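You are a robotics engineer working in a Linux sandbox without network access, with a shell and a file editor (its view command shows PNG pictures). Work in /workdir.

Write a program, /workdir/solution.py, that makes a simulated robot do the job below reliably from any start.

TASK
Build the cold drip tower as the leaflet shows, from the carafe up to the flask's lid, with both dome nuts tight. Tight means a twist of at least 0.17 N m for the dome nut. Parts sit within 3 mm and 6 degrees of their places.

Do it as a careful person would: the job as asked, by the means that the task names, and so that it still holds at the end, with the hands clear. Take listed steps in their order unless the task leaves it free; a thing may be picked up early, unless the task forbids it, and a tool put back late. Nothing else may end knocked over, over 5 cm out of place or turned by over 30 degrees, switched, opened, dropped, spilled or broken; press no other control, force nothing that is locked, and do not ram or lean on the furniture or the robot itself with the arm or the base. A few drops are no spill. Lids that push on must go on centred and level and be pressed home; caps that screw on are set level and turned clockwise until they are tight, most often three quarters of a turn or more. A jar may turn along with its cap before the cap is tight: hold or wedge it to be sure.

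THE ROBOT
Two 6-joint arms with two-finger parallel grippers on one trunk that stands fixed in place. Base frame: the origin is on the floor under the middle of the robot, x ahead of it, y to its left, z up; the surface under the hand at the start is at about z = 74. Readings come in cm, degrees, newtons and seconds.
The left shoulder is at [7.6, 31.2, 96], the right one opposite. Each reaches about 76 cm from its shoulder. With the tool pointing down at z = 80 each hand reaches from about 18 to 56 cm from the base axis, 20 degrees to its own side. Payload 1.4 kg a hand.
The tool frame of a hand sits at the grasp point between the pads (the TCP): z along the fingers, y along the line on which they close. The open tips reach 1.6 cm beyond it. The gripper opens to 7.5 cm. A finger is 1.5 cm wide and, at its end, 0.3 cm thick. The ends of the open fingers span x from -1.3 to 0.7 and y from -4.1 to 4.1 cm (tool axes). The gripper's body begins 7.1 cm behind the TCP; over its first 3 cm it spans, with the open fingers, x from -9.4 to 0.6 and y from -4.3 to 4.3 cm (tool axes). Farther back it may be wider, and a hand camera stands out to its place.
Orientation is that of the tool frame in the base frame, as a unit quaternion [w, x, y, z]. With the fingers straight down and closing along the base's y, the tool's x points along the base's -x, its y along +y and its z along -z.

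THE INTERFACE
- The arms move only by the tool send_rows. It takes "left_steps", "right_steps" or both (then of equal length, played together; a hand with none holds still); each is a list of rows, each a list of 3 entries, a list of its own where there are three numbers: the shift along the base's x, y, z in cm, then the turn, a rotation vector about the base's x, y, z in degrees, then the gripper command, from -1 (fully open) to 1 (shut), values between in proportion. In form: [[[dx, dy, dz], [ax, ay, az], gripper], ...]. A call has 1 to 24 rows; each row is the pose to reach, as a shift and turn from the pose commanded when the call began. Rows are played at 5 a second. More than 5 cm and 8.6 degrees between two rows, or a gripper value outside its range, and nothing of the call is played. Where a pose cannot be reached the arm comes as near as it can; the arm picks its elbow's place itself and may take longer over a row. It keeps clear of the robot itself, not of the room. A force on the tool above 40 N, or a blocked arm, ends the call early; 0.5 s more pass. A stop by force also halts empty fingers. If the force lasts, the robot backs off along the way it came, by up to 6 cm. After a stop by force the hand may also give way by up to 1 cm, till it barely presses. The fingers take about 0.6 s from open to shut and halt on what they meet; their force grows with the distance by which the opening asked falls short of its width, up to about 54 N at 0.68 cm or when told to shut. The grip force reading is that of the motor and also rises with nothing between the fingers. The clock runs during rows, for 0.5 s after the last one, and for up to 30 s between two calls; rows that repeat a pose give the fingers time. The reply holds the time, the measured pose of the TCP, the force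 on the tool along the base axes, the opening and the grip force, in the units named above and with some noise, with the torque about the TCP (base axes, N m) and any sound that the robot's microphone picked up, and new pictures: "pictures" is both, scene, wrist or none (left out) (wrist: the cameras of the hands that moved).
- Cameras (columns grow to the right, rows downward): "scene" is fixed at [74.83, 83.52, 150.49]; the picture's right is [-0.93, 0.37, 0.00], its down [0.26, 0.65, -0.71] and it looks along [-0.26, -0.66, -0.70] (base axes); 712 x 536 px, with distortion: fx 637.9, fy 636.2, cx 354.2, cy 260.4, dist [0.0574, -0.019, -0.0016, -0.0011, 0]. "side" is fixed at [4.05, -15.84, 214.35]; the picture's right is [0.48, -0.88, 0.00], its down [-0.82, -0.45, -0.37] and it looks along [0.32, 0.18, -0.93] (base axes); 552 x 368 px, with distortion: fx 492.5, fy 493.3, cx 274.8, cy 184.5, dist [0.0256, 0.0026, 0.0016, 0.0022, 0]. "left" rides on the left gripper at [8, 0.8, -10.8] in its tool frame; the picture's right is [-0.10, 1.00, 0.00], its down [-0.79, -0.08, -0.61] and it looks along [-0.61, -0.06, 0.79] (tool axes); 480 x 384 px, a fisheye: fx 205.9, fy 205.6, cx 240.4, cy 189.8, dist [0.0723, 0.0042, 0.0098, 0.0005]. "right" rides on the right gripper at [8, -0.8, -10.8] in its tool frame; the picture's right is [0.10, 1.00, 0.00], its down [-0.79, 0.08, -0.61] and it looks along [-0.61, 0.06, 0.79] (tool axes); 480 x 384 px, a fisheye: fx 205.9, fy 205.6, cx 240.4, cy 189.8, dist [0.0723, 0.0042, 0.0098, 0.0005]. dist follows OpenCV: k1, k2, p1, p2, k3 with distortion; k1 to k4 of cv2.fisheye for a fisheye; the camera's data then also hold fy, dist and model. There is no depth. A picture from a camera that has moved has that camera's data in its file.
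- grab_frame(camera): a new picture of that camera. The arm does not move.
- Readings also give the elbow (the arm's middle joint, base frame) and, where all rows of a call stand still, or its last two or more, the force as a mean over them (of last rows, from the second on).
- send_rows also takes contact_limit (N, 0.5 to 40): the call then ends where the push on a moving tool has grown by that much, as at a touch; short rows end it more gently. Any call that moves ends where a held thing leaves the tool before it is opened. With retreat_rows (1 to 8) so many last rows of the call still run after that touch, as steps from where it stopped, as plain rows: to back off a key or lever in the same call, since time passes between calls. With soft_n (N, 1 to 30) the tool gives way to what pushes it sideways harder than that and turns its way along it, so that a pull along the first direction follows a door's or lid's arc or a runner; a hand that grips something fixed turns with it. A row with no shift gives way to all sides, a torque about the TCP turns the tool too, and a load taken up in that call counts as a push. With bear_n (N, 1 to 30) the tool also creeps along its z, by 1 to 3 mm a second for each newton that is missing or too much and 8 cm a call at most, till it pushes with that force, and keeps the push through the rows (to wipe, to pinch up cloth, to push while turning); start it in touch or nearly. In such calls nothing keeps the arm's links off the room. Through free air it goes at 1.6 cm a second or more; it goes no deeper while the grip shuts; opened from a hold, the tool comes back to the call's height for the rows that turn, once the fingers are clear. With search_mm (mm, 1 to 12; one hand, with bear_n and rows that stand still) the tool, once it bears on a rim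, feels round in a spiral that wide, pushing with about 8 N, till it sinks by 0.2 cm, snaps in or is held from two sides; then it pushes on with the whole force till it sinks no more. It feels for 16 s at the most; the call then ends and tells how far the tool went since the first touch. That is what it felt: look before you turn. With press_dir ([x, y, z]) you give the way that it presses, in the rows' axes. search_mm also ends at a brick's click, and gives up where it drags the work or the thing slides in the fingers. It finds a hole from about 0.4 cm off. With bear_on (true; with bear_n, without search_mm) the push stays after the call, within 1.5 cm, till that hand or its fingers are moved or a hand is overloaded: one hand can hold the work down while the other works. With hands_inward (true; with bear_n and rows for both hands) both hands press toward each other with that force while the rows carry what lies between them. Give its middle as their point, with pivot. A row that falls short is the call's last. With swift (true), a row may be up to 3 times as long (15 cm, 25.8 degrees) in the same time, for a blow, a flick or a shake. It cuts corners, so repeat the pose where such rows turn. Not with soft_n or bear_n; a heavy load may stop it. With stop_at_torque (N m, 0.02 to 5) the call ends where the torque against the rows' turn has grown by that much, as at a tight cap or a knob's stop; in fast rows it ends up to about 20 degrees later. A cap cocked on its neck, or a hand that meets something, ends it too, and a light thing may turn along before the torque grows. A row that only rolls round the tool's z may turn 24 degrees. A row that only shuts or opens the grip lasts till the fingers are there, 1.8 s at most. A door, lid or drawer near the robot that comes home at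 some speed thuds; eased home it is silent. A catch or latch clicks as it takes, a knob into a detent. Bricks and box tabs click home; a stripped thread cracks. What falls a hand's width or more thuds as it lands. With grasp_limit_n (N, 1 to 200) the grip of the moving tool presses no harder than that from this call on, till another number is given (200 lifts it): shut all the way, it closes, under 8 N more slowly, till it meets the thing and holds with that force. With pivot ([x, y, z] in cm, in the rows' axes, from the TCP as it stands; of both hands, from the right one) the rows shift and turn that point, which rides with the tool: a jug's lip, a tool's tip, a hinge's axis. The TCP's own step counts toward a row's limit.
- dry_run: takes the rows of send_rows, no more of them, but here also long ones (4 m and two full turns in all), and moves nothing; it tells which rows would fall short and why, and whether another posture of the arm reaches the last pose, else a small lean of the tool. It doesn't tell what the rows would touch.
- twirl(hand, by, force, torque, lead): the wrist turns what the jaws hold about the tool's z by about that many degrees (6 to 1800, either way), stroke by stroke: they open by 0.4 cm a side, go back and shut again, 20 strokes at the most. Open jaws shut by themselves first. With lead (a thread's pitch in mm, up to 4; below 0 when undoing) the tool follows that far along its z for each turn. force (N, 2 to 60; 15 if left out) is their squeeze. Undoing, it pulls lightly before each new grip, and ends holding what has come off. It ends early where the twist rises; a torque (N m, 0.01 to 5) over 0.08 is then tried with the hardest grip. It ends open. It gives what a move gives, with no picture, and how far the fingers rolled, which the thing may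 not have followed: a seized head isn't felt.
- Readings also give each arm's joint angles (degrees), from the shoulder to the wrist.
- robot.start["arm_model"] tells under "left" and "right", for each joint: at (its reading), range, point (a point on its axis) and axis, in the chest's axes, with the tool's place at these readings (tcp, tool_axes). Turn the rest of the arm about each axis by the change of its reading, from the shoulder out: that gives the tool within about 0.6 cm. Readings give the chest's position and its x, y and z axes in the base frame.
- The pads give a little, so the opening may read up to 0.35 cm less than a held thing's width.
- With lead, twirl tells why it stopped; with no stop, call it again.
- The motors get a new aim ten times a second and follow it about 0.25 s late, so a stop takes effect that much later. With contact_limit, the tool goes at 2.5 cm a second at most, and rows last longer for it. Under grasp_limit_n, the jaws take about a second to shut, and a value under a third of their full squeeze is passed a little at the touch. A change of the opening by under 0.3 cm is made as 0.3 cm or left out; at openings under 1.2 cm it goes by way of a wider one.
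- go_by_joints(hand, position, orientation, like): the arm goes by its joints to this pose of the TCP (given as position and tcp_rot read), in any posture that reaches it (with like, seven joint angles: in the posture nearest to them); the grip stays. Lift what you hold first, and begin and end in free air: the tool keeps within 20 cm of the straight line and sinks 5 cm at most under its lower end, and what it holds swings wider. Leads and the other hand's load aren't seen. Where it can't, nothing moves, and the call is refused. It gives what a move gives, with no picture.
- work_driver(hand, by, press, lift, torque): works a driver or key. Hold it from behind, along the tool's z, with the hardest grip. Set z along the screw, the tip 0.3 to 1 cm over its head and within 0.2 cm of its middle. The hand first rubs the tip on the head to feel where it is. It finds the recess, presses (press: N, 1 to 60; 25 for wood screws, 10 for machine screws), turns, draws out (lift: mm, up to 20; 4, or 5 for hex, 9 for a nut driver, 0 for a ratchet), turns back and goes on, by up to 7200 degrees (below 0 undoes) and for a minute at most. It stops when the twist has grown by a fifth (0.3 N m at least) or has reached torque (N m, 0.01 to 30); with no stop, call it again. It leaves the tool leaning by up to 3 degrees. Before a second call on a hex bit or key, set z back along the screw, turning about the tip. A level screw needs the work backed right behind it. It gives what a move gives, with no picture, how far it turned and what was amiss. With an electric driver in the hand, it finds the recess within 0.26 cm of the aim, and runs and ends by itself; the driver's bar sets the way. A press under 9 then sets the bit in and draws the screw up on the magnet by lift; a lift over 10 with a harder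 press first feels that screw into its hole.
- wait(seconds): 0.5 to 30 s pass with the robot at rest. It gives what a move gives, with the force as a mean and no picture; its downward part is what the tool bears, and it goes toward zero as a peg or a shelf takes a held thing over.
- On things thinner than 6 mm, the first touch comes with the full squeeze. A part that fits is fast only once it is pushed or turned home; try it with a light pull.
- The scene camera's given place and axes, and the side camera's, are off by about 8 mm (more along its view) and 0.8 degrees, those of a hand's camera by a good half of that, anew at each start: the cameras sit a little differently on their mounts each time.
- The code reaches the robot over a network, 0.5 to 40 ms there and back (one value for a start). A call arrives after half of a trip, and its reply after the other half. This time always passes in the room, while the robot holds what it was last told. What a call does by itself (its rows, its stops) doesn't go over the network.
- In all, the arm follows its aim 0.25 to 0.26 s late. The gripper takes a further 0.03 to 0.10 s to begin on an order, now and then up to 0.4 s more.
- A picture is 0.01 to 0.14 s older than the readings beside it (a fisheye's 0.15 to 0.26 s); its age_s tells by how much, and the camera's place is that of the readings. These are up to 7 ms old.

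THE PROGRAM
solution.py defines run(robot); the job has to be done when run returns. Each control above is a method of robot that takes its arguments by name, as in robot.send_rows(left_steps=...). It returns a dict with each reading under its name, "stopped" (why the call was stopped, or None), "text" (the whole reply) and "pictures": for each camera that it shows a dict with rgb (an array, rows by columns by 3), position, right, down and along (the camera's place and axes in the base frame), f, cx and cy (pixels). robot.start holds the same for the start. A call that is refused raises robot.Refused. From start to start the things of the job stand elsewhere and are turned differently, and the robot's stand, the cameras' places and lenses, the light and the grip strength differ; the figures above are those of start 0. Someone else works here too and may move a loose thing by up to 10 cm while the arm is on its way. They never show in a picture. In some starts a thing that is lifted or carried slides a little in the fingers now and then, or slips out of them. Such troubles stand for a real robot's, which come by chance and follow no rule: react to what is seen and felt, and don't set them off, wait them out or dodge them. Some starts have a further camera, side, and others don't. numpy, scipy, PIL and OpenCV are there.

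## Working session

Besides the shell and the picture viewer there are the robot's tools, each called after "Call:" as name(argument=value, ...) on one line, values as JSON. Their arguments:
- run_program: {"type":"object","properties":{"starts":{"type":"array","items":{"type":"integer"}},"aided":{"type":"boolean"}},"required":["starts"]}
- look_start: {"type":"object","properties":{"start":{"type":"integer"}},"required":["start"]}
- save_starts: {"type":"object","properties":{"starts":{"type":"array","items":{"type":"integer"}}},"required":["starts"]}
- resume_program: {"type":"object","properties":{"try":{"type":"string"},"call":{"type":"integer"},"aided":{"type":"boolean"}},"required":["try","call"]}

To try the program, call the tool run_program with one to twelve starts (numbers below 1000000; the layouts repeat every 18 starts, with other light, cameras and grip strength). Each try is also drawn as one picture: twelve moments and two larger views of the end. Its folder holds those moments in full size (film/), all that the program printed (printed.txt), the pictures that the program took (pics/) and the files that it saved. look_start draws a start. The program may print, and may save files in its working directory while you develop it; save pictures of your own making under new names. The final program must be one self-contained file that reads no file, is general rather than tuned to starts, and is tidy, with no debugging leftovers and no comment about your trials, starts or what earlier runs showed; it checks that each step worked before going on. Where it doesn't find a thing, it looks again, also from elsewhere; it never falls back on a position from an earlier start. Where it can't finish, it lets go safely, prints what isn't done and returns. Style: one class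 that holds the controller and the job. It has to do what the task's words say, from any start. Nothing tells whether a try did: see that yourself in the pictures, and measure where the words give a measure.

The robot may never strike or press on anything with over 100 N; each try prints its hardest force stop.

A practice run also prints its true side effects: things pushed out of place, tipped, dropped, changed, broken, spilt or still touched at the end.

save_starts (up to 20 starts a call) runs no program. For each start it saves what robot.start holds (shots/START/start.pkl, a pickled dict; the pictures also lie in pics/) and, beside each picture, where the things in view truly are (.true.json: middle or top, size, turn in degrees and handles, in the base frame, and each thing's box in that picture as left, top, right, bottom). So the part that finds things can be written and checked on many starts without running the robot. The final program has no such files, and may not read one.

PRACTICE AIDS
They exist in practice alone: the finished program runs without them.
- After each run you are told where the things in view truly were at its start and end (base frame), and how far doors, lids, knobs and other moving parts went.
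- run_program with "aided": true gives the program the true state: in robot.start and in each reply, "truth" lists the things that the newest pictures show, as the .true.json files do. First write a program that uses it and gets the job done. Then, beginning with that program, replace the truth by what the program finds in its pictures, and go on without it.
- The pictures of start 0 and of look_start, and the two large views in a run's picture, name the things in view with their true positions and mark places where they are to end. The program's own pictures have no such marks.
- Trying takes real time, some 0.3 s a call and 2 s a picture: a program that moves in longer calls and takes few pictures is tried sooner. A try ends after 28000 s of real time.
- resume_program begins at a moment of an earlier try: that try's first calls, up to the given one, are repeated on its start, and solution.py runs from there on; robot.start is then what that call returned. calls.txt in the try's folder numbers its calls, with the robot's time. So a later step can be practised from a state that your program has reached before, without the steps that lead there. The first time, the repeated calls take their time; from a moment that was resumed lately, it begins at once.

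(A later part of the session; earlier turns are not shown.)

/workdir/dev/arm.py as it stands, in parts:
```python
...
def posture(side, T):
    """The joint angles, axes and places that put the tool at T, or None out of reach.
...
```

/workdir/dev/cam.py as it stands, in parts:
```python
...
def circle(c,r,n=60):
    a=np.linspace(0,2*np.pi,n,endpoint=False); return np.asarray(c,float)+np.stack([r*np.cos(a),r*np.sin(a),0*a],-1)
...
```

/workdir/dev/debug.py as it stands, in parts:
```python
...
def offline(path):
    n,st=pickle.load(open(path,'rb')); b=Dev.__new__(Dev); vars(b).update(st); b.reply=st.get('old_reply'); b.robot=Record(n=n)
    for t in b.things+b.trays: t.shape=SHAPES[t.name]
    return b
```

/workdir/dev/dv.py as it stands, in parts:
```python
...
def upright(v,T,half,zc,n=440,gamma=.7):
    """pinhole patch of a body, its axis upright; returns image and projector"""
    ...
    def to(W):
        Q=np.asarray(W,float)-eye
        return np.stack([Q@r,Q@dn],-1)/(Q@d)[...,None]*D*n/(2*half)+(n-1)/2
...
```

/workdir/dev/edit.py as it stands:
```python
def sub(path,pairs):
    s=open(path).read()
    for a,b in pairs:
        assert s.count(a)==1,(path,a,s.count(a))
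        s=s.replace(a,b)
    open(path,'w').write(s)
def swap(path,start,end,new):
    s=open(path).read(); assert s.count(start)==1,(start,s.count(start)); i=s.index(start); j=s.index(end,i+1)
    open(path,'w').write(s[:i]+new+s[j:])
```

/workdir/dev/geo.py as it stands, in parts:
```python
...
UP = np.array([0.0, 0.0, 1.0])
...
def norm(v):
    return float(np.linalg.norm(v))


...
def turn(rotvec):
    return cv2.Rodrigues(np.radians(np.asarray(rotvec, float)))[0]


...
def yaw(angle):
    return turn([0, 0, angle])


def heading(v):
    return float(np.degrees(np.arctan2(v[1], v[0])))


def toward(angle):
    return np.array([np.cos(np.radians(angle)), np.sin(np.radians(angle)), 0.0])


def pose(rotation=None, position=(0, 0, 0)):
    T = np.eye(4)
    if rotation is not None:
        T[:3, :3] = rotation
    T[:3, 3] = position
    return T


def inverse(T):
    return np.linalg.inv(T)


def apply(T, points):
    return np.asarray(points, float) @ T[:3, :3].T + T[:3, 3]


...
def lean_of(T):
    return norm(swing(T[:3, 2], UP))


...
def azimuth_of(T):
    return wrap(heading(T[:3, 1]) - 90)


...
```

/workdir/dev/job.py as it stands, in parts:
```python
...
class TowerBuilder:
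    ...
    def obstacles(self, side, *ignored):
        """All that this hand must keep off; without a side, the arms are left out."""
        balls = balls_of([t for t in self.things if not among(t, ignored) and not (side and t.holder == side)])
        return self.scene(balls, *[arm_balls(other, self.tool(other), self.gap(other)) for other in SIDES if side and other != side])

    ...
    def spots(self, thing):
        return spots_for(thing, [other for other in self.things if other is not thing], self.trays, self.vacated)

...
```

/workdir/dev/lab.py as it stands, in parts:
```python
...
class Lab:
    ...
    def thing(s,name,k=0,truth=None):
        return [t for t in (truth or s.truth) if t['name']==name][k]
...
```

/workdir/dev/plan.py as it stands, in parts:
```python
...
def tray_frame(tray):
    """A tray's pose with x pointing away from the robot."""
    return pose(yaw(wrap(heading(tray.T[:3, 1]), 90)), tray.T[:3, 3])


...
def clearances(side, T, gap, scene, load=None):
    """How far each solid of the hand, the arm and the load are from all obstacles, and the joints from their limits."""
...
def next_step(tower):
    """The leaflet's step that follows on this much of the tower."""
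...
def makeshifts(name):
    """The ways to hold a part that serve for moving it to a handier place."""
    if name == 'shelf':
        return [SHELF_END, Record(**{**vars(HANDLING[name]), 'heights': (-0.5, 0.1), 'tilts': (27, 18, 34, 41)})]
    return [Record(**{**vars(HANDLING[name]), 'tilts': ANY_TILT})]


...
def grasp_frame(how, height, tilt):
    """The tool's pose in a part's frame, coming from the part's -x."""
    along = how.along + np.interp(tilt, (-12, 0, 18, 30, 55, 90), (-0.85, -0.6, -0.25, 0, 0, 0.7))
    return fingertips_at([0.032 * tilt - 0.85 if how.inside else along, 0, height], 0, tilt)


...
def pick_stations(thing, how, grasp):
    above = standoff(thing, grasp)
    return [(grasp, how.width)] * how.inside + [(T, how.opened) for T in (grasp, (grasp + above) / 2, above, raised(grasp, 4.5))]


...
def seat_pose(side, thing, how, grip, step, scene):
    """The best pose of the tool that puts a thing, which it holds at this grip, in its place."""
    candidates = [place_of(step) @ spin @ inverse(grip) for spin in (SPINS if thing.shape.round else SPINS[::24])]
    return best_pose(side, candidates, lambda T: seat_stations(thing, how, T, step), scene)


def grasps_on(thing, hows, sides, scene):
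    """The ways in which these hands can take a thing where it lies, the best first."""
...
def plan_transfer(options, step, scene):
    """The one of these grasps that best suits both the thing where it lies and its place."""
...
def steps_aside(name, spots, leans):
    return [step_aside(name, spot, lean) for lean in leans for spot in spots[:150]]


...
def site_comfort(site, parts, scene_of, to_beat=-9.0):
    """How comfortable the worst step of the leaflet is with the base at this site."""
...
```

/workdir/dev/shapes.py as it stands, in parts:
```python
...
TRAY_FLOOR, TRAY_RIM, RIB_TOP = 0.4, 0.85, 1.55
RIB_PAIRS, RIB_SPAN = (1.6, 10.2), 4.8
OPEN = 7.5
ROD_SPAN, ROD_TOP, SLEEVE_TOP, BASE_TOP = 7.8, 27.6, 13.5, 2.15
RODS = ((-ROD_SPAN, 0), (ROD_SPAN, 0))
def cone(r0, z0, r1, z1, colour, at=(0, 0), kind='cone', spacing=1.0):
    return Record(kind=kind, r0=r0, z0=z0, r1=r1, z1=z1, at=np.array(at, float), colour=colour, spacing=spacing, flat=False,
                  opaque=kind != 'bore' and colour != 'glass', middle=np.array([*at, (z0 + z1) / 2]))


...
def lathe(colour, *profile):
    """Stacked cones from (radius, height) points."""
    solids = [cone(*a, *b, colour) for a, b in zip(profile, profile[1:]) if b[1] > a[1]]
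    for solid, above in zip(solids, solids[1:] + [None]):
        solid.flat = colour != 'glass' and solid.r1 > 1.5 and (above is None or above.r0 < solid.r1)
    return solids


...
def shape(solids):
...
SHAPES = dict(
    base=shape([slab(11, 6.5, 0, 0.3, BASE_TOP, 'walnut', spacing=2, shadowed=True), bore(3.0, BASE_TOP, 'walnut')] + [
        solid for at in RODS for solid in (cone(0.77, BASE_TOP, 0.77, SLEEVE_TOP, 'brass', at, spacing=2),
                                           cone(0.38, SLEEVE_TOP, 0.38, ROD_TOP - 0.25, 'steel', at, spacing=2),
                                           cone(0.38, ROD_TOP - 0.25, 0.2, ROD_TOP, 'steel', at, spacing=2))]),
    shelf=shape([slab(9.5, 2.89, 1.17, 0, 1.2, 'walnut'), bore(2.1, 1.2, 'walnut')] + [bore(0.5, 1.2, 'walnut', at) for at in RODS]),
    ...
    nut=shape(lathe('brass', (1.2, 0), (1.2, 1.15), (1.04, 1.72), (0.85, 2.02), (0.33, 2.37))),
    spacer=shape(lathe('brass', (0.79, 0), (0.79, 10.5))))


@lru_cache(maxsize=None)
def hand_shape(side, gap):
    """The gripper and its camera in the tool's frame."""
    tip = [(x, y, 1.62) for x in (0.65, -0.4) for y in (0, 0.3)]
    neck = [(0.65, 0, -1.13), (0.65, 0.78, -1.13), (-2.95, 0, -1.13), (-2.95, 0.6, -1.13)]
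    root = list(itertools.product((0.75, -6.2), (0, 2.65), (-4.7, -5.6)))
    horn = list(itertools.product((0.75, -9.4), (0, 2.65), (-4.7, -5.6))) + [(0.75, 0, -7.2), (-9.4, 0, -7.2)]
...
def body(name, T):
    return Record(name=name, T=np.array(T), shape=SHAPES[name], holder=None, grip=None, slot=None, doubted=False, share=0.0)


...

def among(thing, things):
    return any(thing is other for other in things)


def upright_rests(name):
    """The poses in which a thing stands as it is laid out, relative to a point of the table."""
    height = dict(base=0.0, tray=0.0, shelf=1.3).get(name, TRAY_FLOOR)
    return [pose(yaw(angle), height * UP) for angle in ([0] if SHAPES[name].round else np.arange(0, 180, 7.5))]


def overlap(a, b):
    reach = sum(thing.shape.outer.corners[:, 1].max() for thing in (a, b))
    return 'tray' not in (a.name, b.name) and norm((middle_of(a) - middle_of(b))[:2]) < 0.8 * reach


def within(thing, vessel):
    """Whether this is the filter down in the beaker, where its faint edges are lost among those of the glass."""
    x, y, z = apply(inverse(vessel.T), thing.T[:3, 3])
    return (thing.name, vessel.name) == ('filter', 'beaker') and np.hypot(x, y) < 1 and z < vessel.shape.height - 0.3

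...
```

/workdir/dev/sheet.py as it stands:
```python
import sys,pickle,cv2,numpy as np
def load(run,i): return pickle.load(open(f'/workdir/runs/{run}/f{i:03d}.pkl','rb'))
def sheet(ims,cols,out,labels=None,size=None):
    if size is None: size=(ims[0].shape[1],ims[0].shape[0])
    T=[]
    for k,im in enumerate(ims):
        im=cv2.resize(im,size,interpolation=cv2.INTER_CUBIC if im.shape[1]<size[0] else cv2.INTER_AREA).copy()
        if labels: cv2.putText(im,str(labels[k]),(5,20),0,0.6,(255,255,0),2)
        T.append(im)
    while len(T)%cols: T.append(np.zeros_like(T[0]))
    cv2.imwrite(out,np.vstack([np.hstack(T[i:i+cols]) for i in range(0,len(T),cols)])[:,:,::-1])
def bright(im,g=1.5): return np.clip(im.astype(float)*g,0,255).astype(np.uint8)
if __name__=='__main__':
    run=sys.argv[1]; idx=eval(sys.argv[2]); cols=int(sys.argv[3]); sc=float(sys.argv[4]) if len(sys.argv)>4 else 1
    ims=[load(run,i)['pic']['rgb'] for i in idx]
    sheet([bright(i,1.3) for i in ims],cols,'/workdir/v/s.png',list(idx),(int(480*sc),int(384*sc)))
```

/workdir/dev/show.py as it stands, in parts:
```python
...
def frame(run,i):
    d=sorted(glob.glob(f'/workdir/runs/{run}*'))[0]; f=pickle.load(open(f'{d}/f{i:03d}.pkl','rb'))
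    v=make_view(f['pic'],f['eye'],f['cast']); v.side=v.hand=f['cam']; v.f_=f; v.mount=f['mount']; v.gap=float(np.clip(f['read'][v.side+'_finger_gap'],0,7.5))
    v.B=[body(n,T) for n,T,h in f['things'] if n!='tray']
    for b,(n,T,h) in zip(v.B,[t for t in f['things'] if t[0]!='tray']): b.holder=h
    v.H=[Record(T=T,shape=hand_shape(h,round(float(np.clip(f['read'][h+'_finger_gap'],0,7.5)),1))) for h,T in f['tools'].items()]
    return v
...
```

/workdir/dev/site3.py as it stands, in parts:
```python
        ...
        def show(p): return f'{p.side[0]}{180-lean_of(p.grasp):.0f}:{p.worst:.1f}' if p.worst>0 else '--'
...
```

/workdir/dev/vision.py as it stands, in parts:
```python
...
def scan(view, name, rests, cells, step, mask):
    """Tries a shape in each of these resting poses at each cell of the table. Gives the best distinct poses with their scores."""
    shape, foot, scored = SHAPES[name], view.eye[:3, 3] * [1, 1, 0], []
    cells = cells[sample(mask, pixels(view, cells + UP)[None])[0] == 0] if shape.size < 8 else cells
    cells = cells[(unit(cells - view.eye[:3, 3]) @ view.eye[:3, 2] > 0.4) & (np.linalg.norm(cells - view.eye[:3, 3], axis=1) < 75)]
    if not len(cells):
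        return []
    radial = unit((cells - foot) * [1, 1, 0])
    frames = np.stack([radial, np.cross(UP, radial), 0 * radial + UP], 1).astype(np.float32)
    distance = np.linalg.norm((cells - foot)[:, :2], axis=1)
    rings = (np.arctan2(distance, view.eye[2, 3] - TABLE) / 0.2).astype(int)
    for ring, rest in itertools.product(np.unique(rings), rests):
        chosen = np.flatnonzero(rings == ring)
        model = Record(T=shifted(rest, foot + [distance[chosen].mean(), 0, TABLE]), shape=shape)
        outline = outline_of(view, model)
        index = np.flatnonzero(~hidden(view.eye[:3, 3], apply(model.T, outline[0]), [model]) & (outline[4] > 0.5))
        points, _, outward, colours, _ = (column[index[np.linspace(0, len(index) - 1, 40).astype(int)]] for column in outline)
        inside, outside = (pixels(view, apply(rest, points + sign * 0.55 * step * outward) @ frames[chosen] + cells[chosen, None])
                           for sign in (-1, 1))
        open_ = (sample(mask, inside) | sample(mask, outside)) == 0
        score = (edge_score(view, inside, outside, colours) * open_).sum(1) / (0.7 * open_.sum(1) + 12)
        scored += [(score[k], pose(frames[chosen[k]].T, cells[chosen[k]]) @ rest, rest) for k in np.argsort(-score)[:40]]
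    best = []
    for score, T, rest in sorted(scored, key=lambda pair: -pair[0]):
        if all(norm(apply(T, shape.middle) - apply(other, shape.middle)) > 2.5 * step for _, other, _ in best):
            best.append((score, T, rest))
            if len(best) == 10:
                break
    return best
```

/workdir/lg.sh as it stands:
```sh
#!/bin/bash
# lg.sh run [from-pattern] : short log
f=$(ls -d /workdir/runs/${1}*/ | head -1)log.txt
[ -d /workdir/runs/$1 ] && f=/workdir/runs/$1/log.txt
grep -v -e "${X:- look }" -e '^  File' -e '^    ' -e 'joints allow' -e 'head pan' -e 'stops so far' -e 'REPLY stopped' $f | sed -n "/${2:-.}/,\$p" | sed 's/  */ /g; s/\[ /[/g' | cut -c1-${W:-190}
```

```bash
cd /workdir/dev && cp job.py job_051.py && cp plan.py plan_051.py && cp shapes.py shapes_051.py && cp vision.py vision_051.py && cat > q7.py <<'E'
from debug import *
import glob
for p in sorted(glob.glob('/workdir/runs/05[01]*/state_survey.pkl')):
    b=offline(p); F=inverse(tray_frame(b.trays[1])); L=inverse(tray_frame(b.trays[0]))
    print(p.split('/')[-2],'%.2f %.2f'%(b.trays[1].share,b.trays[0].share),*[f'{t.name[:3]}{apply(F,t.T[:3,3])[:2].round(1)}' for t in sorted(b.things,key=lambda t:(t.name,t.T[1,3])) if t.name in('spacer','valve','shelf')],*[f'{t.name[:3]}{apply(L,t.T[:3,3])[:2].round(1)}' for t in b.things if t.name=='flask'])
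E
python3 q7.py; cd ..; X=xxxx W=200 ./lg.sh 051_start49 "saved 8" | head -40
```

```text
050_start31 0.98 0.98 she[ 2.1 -4.7] she[15.7 15.5] spa[ -5.5 -10.1] spa[-5.6 10. ] val[-7.2 -0.1] fla[ 8.7 -8.6]
050_start34 0.92 0.99 she[ 4.3 -2.2] she[13.5  7.6] spa[-11.8  -7.2] spa[-5.8  9.9] val[-7.2 -0.1] fla[ 8.7 -8.6]
050_start35 0.96 0.94 she[1.6 0. ] she[12.3  1.5] spa[ -5.7 -10. ] spa[-5.7 10. ] val[-7.2 -0. ] fla[ 8.6 -8.5]
050_start43 0.88 0.91 she[1.6 0. ] she[14.7  4.5] spa[ -5.6 -10.1] spa[-5.8 10. ] val[-7.2 -0. ] fla[ 8.9 -8.6]
051_start38 0.89 0.87 she[0.6 3.6] she[13.9  7.7] spa[ -5.5 -10.1] spa[-5.6 10. ] val[-7.1 -0. ] fla[ 8.8 -8.6]
051_start39 0.63 0.98 she[18.4 -7.4] she[5.6 0. ] spa[ -1.6 -10. ] spa[-1.6 10.1] val[-3.1  0. ] fla[ 8.8 -8.6]
051_start42 0.87 0.94 she[13.8 -0.2] she[1.8 0.3] spa[-5.3 -9.8] spa[-5.4 10.4] val[-6.9  0.3] fla[ 8.8 -8.6]
051_start44 0.90 0.90 she[15.4 -2.9] she[1.5 0. ] spa[ -5.6 -10.1] spa[-5.7 10.1] val[-7.2  0. ] fla[ 8.9 -8.7]
051_start45 0.96 0.86 she[ 1.5 -0.1] she[12.9  3.5] spa[ -5.6 -10.1] spa[-5.7 10. ] val[-7.2 -0.1] fla[ 8.8 -8.7]
051_start47 0.95 0.90 she[1.6 0.2] she[-1.2 15.8] spa[-5.6 -9.9] spa[-5.6 10.2] val[-7.2  0.2] fla[ 8.8 -8.6]
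051_start49 0.95 0.88 she[ 2.1 -4.8] she[15.8 15.4] spa[ -5.6 -10.1] spa[-5.7 10. ] val[-7.2 -0. ] fla[ 8.8 -8.6]
051_start50 0.90 0.85 she[ 1.7 -0. ] she[ 2.6 15.1] spa[ -5.4 -10.1] spa[-5.5 10. ] val[-7. -0.] fla[ 8.8 -8.7]
051_start52 0.86 0.96 she[ 4.5 -2.1] she[13.5  7.6] spa[ -5.5 -10.1] spa[-5.7 10. ] val[-7.2 -0. ] fla[ 8.8 -8.6]
051_start53 0.99 0.91 she[1.5 0.1] she[12.2  1.5] spa[ -5.7 -10. ] spa[-5.7 10.1] val[-7.2  0. ] fla[ 8.7 -8.6]
051_start61 0.59 0.92 she[5.2 0. ] she[18.3  4.6] spa[ -2.  -10.1] spa[-2.1 10.1] val[-3.6  0. ] fla[ 8.8 -8.6]
[433 579s] == saved 8
[433 579s] RAKE
[437 589s] f205 look r flas:0.84/1.0/27 shel:0.83/0.8/291 err[-0. 0.28 -0.19] lean 6.4/6
[440 596s] FIND AGAIN shelf [68.28 -9.44 74.92]
[443 599s] f206 look r spac:1.00/0.8/18 base:0.99/0.8/55 shel:0.86/0.8/31 beak:0.96/0.9/10 
[443 599s] TRUTH elsewhere shelf [69.7, -7.6, 75.9] tilt 9 yaw 67.0
[443 599s] raked True
[443 599s] RAKE
[445 603s] f207 look r flas:-? shel:0.83/0.8/290 err[0.13 0.26 -0.25] lean 8.7/9
[449 611s] FIND AGAIN shelf [66.66 -13.66 75.06]
[452 614s] f208 look r spac:1.00/0.8/30 base:0.98/0.9/63 shel:0.95/0.9/30 beak:0.92/0.8/11 
[452 614s] raked True
[452 614s] RAKE
[454 624s] f209 look r flas:-? shel:0.83/1.0/270 err[0.19 0.24 -0.24] lean 3.3/4
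[457 631s] FIND AGAIN shelf [64.49 -18.32 75.26]
[460 634s] f210 look r spac:1.00/0.9/21 base:0.97/0.9/59 shel:0.92/0.9/24 beak:-? 
[460 634s] TRUTH elsewhere shelf [65.2, -16.1, 75.9] tilt 9 yaw 79.0
[460 634s] TRUTH elsewhere nut [41.4, -25.3, 75.6] tilt 0 yaw 82.0
[460 634s] raked True
[460 634s] RAKE
[460 634s] raked False
[460 634s] TROUBLE RuntimeError('no hand can take the shelf to its place') fetch:645 < add_part:868 < persist:959
[460 634s] == saved t2
[460 634s] FIND AGAIN shelf [65.13 -15.91 75.16]
[462 643s] f211 look r spac:0.97/0.9/35 base:0.98/0.8/61 shel:0.94/0.8/28 beak:0.57/0.6/10 
[462 643s] RAKE
[462 643s] raked False
[462 643s] TROUBLE RuntimeError('no hand can take the shelf to its place') fetch:645 < add_part:868 < persist:959
[462 643s] == saved t3
[462 643s] FIND AGAIN shelf [65.19 -15.85 75.02]
[464 644s] f212 look r spac:1.00/0.8/36 base:0.97/0.8/61 shel:0.94/0.8/28 beak:0.76/0.6/10 
[464 644s] RAKE
[464 644s] raked False
[464 644s] TROUBLE RuntimeError('no hand can take the shelf to its place') fetch:645 < add_part:868 < persist:959
[464 644s] == saved t4
[464 644s] FIND AGAIN shelf [65.25 -15.79 74.96]
[466 646s] f213 look r spac:1.00/0.8/36 base:0.99/0.9/61 shel:0.97/0.8/28 beak:0.78/0.6/10 
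[466 646s] RAKE
[466 646s] raked False
[466 646s] TROUBLE RuntimeError('no hand can take the shelf to its place') fetch:645 < add_part:868 < persist:959
```

```bash
cd /workdir/dev && cat > q7.py <<'E'
from debug import *
for st in ('8','t2'):
    b=offline(f'/workdir/runs/051_start49/state_{st}.pkl'); step=next_step(b.tower)
    th=[t for t in b.things if t.name=='shelf' and not among(t,b.tower)][0]; sc=b.obstacles(None,th)
    print(st,th.T[:3,3],heading(th.T[:3,0]),lean_of(th.T),apply(inverse(tray_frame(b.trays[1])),th.T[:3,3]))
    op=grasps_on(th,makeshifts('shelf'),SIDES,sc)
    print(len(op),[(o.side[0],o.how is SHELF_END,round(o.picking,2),round(azimuth_of(th.T@o.grasp)),round(180-lean_of(th.T@o.grasp))) for o in op[:12]])
    sp=b.spots(th); print([(T[:2,3],round(heading(T[:3,0]))) for T in sp])
    for aside in steps_aside('shelf',sp,(0,12)):
        first=plan_transfer(op[:12],aside,sc)
        on=grasps_on(body('shelf',aside.support.T),[HANDLING['shelf']],SIDES,sc)
        print('  ',round(first.worst,2),len(on),on and round(on[0].picking,2),round(plan_transfer(on,step,sc).worst,2))
E
python3 q7.py
```

```text
8 [70.96 -2.97 74.91] 66.7274019575985 6.440233774725416 [15.61 15.23  0.91]
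0 []
[(array([ 56.16, -17.43]), 87), (array([ 56.16, -17.43]), 75), (array([ 56.16, -17.43]), 99), (array([ 56.16, -17.43]), 63), (array([ 56.16, -17.43]), 111), (array([ 64.74, -17.89]), 87), (array([ 64.74, -17.89]), 99), (array([ 64.74, -17.89]), 75), (array([ 64.74, -17.89]), 111), (array([ 64.74, -17.89]), 63)]
   -9.0 248 2.19 -9.0
   -9.0 250 2.32 -9.0
   -9.0 248 2.06 -9.0
   -9.0 248 2.45 -9.0
   -9.0 252 2.07 -9.0
   -9.0 70 2.23 -9.0
   -9.0 68 2.02 -9.0
   -9.0 69 2.42 -9.0
   -9.0 70 2.33 -9.0
   -9.0 69 2.13 -9.0
   -9.0 248 2.19 -9.0
   -9.0 250 2.32 -9.0
   -9.0 248 2.06 -9.0
   -9.0 248 2.45 -9.0
   -9.0 252 2.07 -9.0
   -9.0 70 2.23 -9.0
   -9.0 68 2.02 -9.0
   -9.0 69 2.42 -9.0
   -9.0 70 2.33 -9.0
   -9.0 69 2.13 -9.0
t2 [ 65.13 -15.91  75.16] 77.80748451597711 9.16985472465937 [10.48  2.01  1.15]
14 [('r', False, np.float64(0.35), -12, 32), ('r', False, np.float64(0.35), -5, 33), ('r', False, np.float64(0.35), 3, 33), ('r', False, np.float64(0.27), 10, 34), ('r', False, np.float64(0.14), 18, 35), ('r', False, np.float64(0.03), 25, 36), ('r', False, np.float64(0.07), -12, 32), ('r', False, np.float64(0.07), -5, 33), ('r', False, np.float64(0.07), 3, 33), ('r', False, np.float64(0.07), 10, 34), ('r', False, np.float64(0.07), 18, 35), ('r', False, np.float64(0.07), 25, 36)]
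[(array([ 56.15, -17.44]), 87), (array([ 56.15, -17.44]), 75), (array([ 56.15, -17.44]), 99), (array([ 56.15, -17.44]), 63), (array([ 56.15, -17.44]), 111), (array([ 64.74, -17.9 ]), 87), (array([ 64.74, -17.9 ]), 99), (array([ 64.74, -17.9 ]), 75), (array([ 64.74, -17.9 ]), 111), (array([ 64.74, -17.9 ]), 63)]
   0.35 248 2.19 -9.0
   0.35 251 2.32 -9.0
   0.35 248 2.04 -9.0
   0.35 248 2.44 -9.0
   0.35 253 2.07 -9.0
   0.35 70 2.18 -9.0
   0.35 68 2.45 -9.0
   0.35 69 2.37 -9.0
   0.35 70 2.28 -9.0
   0.35 70 2.08 -9.0
   0.35 248 2.19 -9.0
   0.35 251 2.32 -9.0
   0.35 248 2.04 -9.0
   0.35 248 2.44 -9.0
   0.35 253 2.07 -9.0
   0.35 70 2.18 -9.0
   0.35 68 2.45 -9.0
   0.27 69 2.37 -9.0
   0.35 70 2.28 -9.0
   0.35 70 2.08 -9.0
```

```bash
cd /workdir && grep -E "base moved|carry" runs/051_start49/log.txt runs/050_start31/log.txt | sed 's/  */ /g' | cut -c1-150; cd dev; cat > q7.py <<'E'
from debug import *
for run,st in (('051_start49','survey'),('051_start49','0'),('051_start49','8'),('050_start31','8')):
    b=offline(f'/workdir/runs/{run}/state_{st}.pkl'); base=b.tower[0]
    print(run,st,base.T[:3,3],heading(base.T[:3,0]),b.errors[18:30])
    parts=[t for t in b.things if t is not base]
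    if st!='8': print(' comfort',site_comfort(base.T,parts,b.scene)); continue
    step=next_step(b.tower); th=[t for t in b.things if t.name=='shelf' and not among(t,b.tower)][0]; sc=b.obstacles(None,th); how=HANDLING['shelf']
    for side in SIDES:
      for tilt in (27,33):
        print(side,tilt,[round(float(seat_pose(side,th,how,inverse(sp@grasp_frame(how,-.65,tilt)),step,sc)[0]),1) for sp in SPINS[:24:2]])
    for tilt in SHELF_END.tilts:
        for sp in SPINS[::24]:
            T=th.T@sp@grasp_frame(SHELF_END,.1,tilt); p=posture('right',T)
            if p: print(' end',tilt,round(azimuth_of(T)),round(p.margin,1),[ (lambda g:(g[0].min().round(1),int(g[0].argmin()),round(g[1],1)))(clearances('right',A,w,sc)) for A,w in pick_stations(th,SHELF_END,T)])
E
python3 q7.py
```

```text
runs/051_start49/log.txt:[25 55s] carry [51.2 12.46 74.05] 92 ([50.9, 12.1, 87.8], 92.0, 0, 74.0) (array([-0. , 0.09, -0.08, -0.06, 0.01, 0.1 ]), [0.9
runs/051_start49/log.txt:[27 59s] carry [44.18 9.18 74.05] 91 ([44.6, 8.9, 88.3], 91.0, 5, 73.9) (array([-0.01, 0.18, -0.69, -0.15, 1.83, 0.04]), [3.1
runs/051_start49/log.txt:[29 60s] carry [43.3 8.99 74.05] 91 ([43.7, 8.7, 88.3], 90.0, 5, 73.9) (array([-0. , 0.22, -0.74, -0.05, 1.61, 0.01]), [5.8, 
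runs/051_start49/log.txt:[31 62s] carry [43.54 9.22 74.05] 92 ([43.8, 8.9, 88.2], 91.0, 4, 73.9) (array([-0. , 0.08, -0.31, -0.4 , 0.72, -0.22]), [0.1
runs/051_start49/log.txt:[33 65s] base moved True [43.54 9.22 74.05]
runs/051_start49/log.txt:[36 68s] base moved False [43.83 9.23 74. ]
runs/050_start31/log.txt:[24 46s] carry [51.21 12.55 74.04] 92 ([50.9, 12.1, 87.8], 92.0, 0, 74.0) (array([ 0. , -0.03, -0.06, -0.08, 0.37, -0.21]), [
runs/050_start31/log.txt:[45 79s] carry [51.27 12.62 74.02] 92 ([50.9, 12.1, 87.8], 92.0, 0, 74.0) (array([-0. , 0.02, -0.23, 0.05, 0.46, 0.06]), [-3.
runs/050_start31/log.txt:[47 83s] carry [44.01 9.05 74.02] 90 ([44.2, 8.6, 88.1], 89.0, 4, 73.9) (array([-0.01, 0.21, -0.61, 0.16, 1.55, -0.01]), [3.3
runs/050_start31/log.txt:[49 84s] carry [43.29 9.07 74.02] 90 ([43.5, 8.5, 88.2], 89.0, 4, 73.9) (array([ 0. , 0.14, -0.59, 0.46, 1.92, -0.05]), [5.6,
runs/050_start31/log.txt:[51 86s] carry [43.5 9.03 74.02] 90 ([43.7, 8.5, 88.1], 89.0, 3, 73.9) (array([ 0. , 0.09, -0.37, 0.39, 1.26, 0.14]), [2.0, -
runs/050_start31/log.txt:[53 89s] base moved True [43.5 9.03 74.02]
runs/050_start31/log.txt:[59 97s] base moved False [44.03 8.84 74.01]
051_start49 survey [51.09 12.41 74.03] 91.55257824437273 [-0.17 -0.05  0.08  4.51 -0.32  2.55  0.04 -0.5  -0.6   0.03  0.22 -0.01]
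 comfort -9.0
051_start49 0 [43.83  9.23 74.  ] 91.14729123894719 [-0.32  0.06  0.34  4.78  0.06  2.31  0.09 -0.62 -0.69 -0.01 -0.31 -0.12]
 comfort 0.6000000000000001
051_start49 8 [44.83  9.33 74.06] 90.76422305778817 [-0.39  0.12  0.34  4.88 -0.01  2.32 -0.09 -0.64 -0.78  0.14 -0.24 -0.32]
left 27 [-9.0, 2.5, 2.7, 2.8, 3.0, 2.8, 2.7, 2.5, 1.1, -9.0, -9.0, -9.0]
left 33 [-9.0, 2.5, 2.7, 2.8, 3.0, 2.8, 2.7, 2.5, 1.7, -9.0, -9.0, -9.0]
right 27 [-9.0, -9.0, -9.0, -9.0, -9.0, -9.0, -9.0, -9.0, -9.0, -9.0, -9.0, -9.0]
right 33 [-9.0, -9.0, -9.0, -9.0, -9.0, -9.0, -9.0, -9.0, -9.0, -9.0, -9.0, -9.0]
050_start31 8 [44.59  8.81 74.04] 88.83920031144119 [-0.56  0.12  0.25  4.98  0.17  2.52 -0.12 -0.67 -0.74 -0.29 -0.38 -0.39]
left 27 [-9.0, 2.5, 2.6, 2.8, 3.0, 2.9, 2.7, 2.5, 1.1, -9.0, -9.0, -9.0]
left 33 [-9.0, 2.5, 2.6, 2.8, 3.0, 2.9, 2.7, 2.5, 2.0, -9.0, -9.0, -9.0]
right 27 [-9.0, -9.0, -9.0, -9.0, -9.0, -9.0, -9.0, -9.0, -9.0, -9.0, -9.0, -9.0]
right 33 [-9.0, -9.0, -9.0, -9.0, -9.0, -9.0, -9.0, -9.0, -9.0, -9.0, -9.0, -9.0]
 end 58 64 1.8 [(np.float64(0.2), 10, 6.4), (np.float64(1.0), 10, 6.0), (np.float64(1.9), 10, 5.6), (np.float64(3.3), 10, 5.5)]
```

```bash
cd /workdir && W=170 ./lg.sh 050_start31 "saved 8" | head -24; grep -h "pick shelf" runs/05[01]*/log.txt | sed 's/.*pick shelf//' | tr '\n' ';' | sed 's/  */ /g'
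```

```text
[380 501s] == saved 8
[380 501s] pick shelf right az 64 tilt 51 worst 0.1 [70.42 -3. 74.99]
[393 516s] gap 5.73 grip moved [-0.03 0.04 -0.06 0.31 0.19 0.3 ]
[393 516s] STAND shelf [55.92 -17.43 75.55] (-8,)
[402 528s] let go
[405 530s] pick shelf right az 42 tilt 36 worst 0.6 [55.85 -17.35 75.44]
[415 555s] gap 2.31 grip moved [-0.02 0.03 -0.08 -0. 0.1 0.24]
[415 555s] seat shelf
[420 568s] miss [0.87 0.82 -5.31 0.83 10.53 -0.45] true [-1.02 -0.84 5.3 ] 10 F [-0.1, -0.6, -1.6] lag [0.04 0.09 0.12] gap 2.32
[423 569s] miss [0.2 -0.08 -4.05 0.82 9.97 -0.52] true [-0.42 0.06 4. ] 10 F [1.5, 1.4, 0.4] lag [0.11 0.02 -0.13] gap 2.32
[426 571s] miss [0.13 -0.08 -2.93 0.35 7.58 -0.15] true [-0.32 0.06 2.9 ] 7 F [-1.7, -2.0, -1.9] lag [0.21 -0.01 0.06] gap 2.32
[429 572s] miss [-0.01 0.01 -2.85 0.06 7.25 0.08] true [-0.12 -0.04 2.9 ] 7 F [-1.7, -2.4, -1.3] lag [0.21 0.01 0.12] gap 2.32
[432 574s] miss [-0.11 -0.02 -1.97 -0.33 4.76 -0.19] true [-0.02 -0.04 2. ] 5 F [-1.7, 0.1, -1.1] lag [0.15 -0. -0.19] gap 2.32
[435 576s] miss [-0.08 0.08 0. -0.24 0.43 -0.13] true [-0.02 -0.14 0. ] 0 F [-2.7, -2.1, -2.0] lag [0.21 0.1 -0.19] gap 2.32
[436 577s] let go
[440 581s] check shel:0.95/0.9/150 err[0.23 0.32 -0.03] lean 0.2/0
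[440 581s] miss [-0.13 0.04 0.07 -0.02 0.23 -0.31] true [-0.02 -0.04 0. ] 0 F [2.7, 2.6, 1.8] lag [-0.01 -0.03 0.05] gap 0.87
[440 581s] == saved 9
[440 581s] pick nut left az -27 tilt 36 worst 2.1 [43.39 -9.14 74.4 ]
[450 598s] gap 2.3 grip moved [0.08 -0. -0.16 0.2 -0.23 0.4 ]
[450 598s] seat nut
[455 610s] miss [1.09 -0.01 -4.63 -0.25 -0.26 0. ] true [-1.3 -0.04 4.61] 1 F [-1.6, -0.3, -1.1] lag [-0.08 -0. -0.07] gap 2.3
[458 612s] miss [-0.02 0.05 -2.85 -0.02 -0.28 0. ] true [-0.2 -0.04 2.81] 1 F [0.4, -1.0, 0.7] lag [0.01 0.04 -0.11] gap 2.3
[461 614s] miss [-0.08 -0.07 -1.49 -0.04 -0.79 0. ] true [-0.1 0.06 1.51] 1 F [1.9, -0.5, 0.5] lag [-0.1 -0.03 0.22] gap 2.3
 right az -11 tilt 23 worst 0.6 [ 56.14 -22.17 75.44]; right az 27 tilt 33 worst 0.8 [ 56. -17.37 75.59]; right az 64 tilt 51 worst 0.1 [70.42 -3. 74.99]; right az 42 tilt 36 worst 0.6 [ 55.85 -17.35 75.44]; right az -3 tilt 7 worst 2.1 [ 38.02 -26.53 75.38]; right az 18 tilt 28 worst 0.9 [ 47.08 -17.19 75.23]; right az -2 tilt 27 worst 2.4 [ 55.25 -33.41 75.52]; right az 1 tilt 30 worst 0.9 [ 65.95 -32.39 75.53]; right az 28 tilt 30 worst 1.4 [ 56.51 -23.29 75.48]; right az 5 tilt 46 worst 0.2 [ 69.84 -19.34 75.24]; right az -13 tilt 18 worst 1.2 [ 48.94 -17.57 75.35]; right az -89 tilt 30 worst 0.9 [ 35.75 -20.36 75.53]; right az 0 tilt 27 worst 2.1 [ 55.74 -28.88 75.48]; right az -2 tilt 28 worst 0.8 [ 65.31 -32.63 75.59]; right az 31 tilt 30 worst 0.7 [ 52.89 -18.75 75.53]; right az 45 tilt 33 worst 0.8 [ 61.25 -20.22 75.67]; right az 16 tilt 30 worst 2.1 [ 40.83 -23.73 75.48]; right az -9 tilt 17 worst 0.5 [ 53.99 -28.32 75.13]; right az 31 tilt 30 worst 2.2 [ 49.67 -24.8 75.66]; right az -13 tilt 27 worst 2.0 [ 40.71 -19.86 75.49]; right az -63 tilt 28 worst 1.5 [ 52.34 -17.42 75.41]; right az -36 tilt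 30 worst 1.2 [ 51.74 -30.13 75.54]; right az -73 tilt 40 worst 0.6 [ 50.56 -14.34 74.74]; right az -51 tilt 33 worst 0.8 [ 51.69 -30.61 75.6 ]; right az -4 tilt 33 worst 0.4 [ 56.25 -22.21 75.36]; right az 35 tilt 33 worst 0.8 [ 55.94 -17.4 75.53]; right az -24 tilt 38 worst 0.8 [ 56.03 -17.11 75.28]; right az 33 tilt 34 worst 0.8 [ 56.36 -17.71 75.46]; right az -3 tilt 7 worst 2.0 [ 38.08 -26.47 75.35]; right az 3 tilt 30 worst 1.0 [ 47.23 -17.13 75.38]; right az -2 tilt 27 worst 2.1 [ 55.41 -33.45 75.52]; right az 1 tilt 30 worst 0.9 [ 66.07 -32.35 75.52]; right az 28 tilt 27 worst 2.0 [ 56.41 -23.6 75.49];
```

```bash
cd /workdir/dev
python3 - <<'E'
from edit import *
sub('shapes.py',[
("""RIB_PAIRS, RIB_SPAN = (1.6, 10.2), 4.8
""","""RIB_PAIRS, RIB_SPAN = (1.6, 10.2), 4.8
PEG_ROW, PEG_SPAN = -5.6, 20.1
"""),
("""def among(thing, things):""","""def fallen(thing):
    return thing.shape.round and lean_of(thing.T) > 27


def among(thing, things):"""),
("""    return 'tray' not in (a.name, b.name) and norm""","""    stacked = 'tray' in (a.name, b.name) or 'base' in (a.name, b.name) and (a.shape.round or b.shape.round)
    return not stacked and norm"""),
("""    spacer=shape(lathe('brass', (0.79, 0), (0.79, 10.5))))
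""","""    spacer=shape(lathe('brass', (0.79, 0), (0.79, 10.5))))

# The pegs and cups on the trays that keep some parts upright.
HOLDERS = dict(spacer=cone(0.4, 0, 0.4, 3.0, None), valve=cone(1.7, 0, 1.7, 1.45, None), flask=cone(1.9, 0, 1.9, 1.8, None))

# The tilts at which a part may come to lie when it falls.
TUMBLES = dict(carafe=(90,), beaker=(90,), flask=(90, 180), spacer=(90,), collar=(42, 90, 180), dish=(180,), filter=(112,),
               seal=(73, 180), lid=(144,), valve=(38, 90, 180), nut=(90, 180))
"""),
])
swap('shapes.py','def upright_rests','def overlap','''def upright_rests(name):
    """The poses in which a thing stands as it is laid out, relative to the point of the floor under its middle."""
    return [pose(yaw(angle), UP * (name == 'shelf')) for angle in ([0] if SHAPES[name].round else np.arange(0, 180, 7.5))]


def all_rests(name):
    rests, skin = upright_rests(name), np.vstack([solid.skin for solid in SHAPES[name].solids])
    for tilt in TUMBLES.get(name, ()):
        for angle in range(0, 360, 360 if tilt == 180 else 10):
            R = yaw(angle) @ turn([0, tilt, 0])
            rests.append(pose(R, -np.append(R[:2] @ SHAPES[name].middle, (skin @ R[2]).min())))
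    return rests


''')
sub('vision.py',[
("""        if all(norm(apply(T, shape.middle) - apply(other, shape.middle)) > 2.5 * step for _, other, _ in best):
            best.append((score, T, rest))
            if len(best) == 10:
""","""        if all(norm(apply(T, shape.middle) - apply(other, shape.middle)) > 2.5 * step or T[:3, 2] @ other[:3, 2] < 0.7 for _, other, _ in best):
            best.append((score, T, rest))
            if len(best) == (10 if len(rests) < 30 else 20):
"""),
])
E
python3 - <<'E'
import sys; sys.path.insert(0,'/workdir/dev')
from dv import *
import show,glob
# the flask's cup after the flask has gone
for run in ('051_start42',):
    L=open(f'/workdir/runs/{run}/log.txt').read().split('\n')
    print([l[:70] for l in L if 'flas' in l and 'look l' in l][-16:])
print(len(hand_shape('left',5.0).balls))
E
```

```text
['[764 1062s]   f315 look l flas:0.92/0.8/169 err[-0.22  0.55 -0.02] lea', '[766 1064s]   f316 look l flas:0.91/1.0/101 err[-0.23  0.56 -0.02] lea', '[773 1071s]   f317 look l flas*:0.85/0.7/147 err[-0.08  0.42 -0.07] le', '[776 1077s]   f318 look l shel:0.96/0.8/118 shel:0.89/0.9/29 base:-? s', '[779 1079s]   f320 look l shel:0.96/0.8/126 shel:0.88/0.9/23 base:-? s', '[782 1081s]   f322 look l shel:0.95/0.8/139 shel:0.90/0.9/20 base:-? s', '[785 1082s]   f324 look l shel:0.94/0.8/137 shel:0.83/1.0/17 base:-? s', '[788 1084s]   f326 look l shel:0.95/0.8/138 shel:0.88/1.0/17 base:-? s', '[791 1086s]   f328 look l shel:0.92/0.8/142 shel:0.88/0.9/25 base:-? s', '[794 1088s]   f330 look l shel:0.94/0.8/138 shel:0.90/0.9/35 base:-? s', '[818 1124s]   f338 look l shel:0.95/0.9/65 shel:-? base:-? spac:-? fla', '[821 1126s]   f340 look l shel:0.96/0.9/71 shel:-? base:-? spac:-? fla', '[824 1128s]   f342 look l shel:0.94/0.9/72 shel:-? base:-?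 spac:-? fla', '[827 1129s]   f344 look l shel:0.96/0.9/75 shel:-? base:-? spac:-? fla', '[830 1131s]   f346 look l shel:0.93/0.8/82 shel:-? base:-? spac:-? fla', '[836 1138s]   f348 look l shel:0.91/0.8/108 shel:0.84/0.8/29 base:-? s']
1326
```

```bash
cd /workdir/dev && cat > q7.py <<'E'
from dv import *
import show
a=show.frame('051_start42',316); home=[b for b in a.B if b.name=='flask'][0].T
v=show.frame('051_start42',317)
b=body('flask',home); im,to=upright(v,home,4,1,380)
for r,z in ((1.9,1.8),(1.9,0)):
    for p in to(apply(home,[[*(r*toward(t)[:2]),z] for t in range(0,360,15)])): cv2.circle(im,tuple(int(x) for x in p),2,(255,0,255),-1)
im2,_=upright(a,home,4,1,380)
cv2.imwrite('/workdir/v/s.png',np.hstack([im2,im])[...,::-1])
E
python3 q7.py
```

```text
(no output)
```

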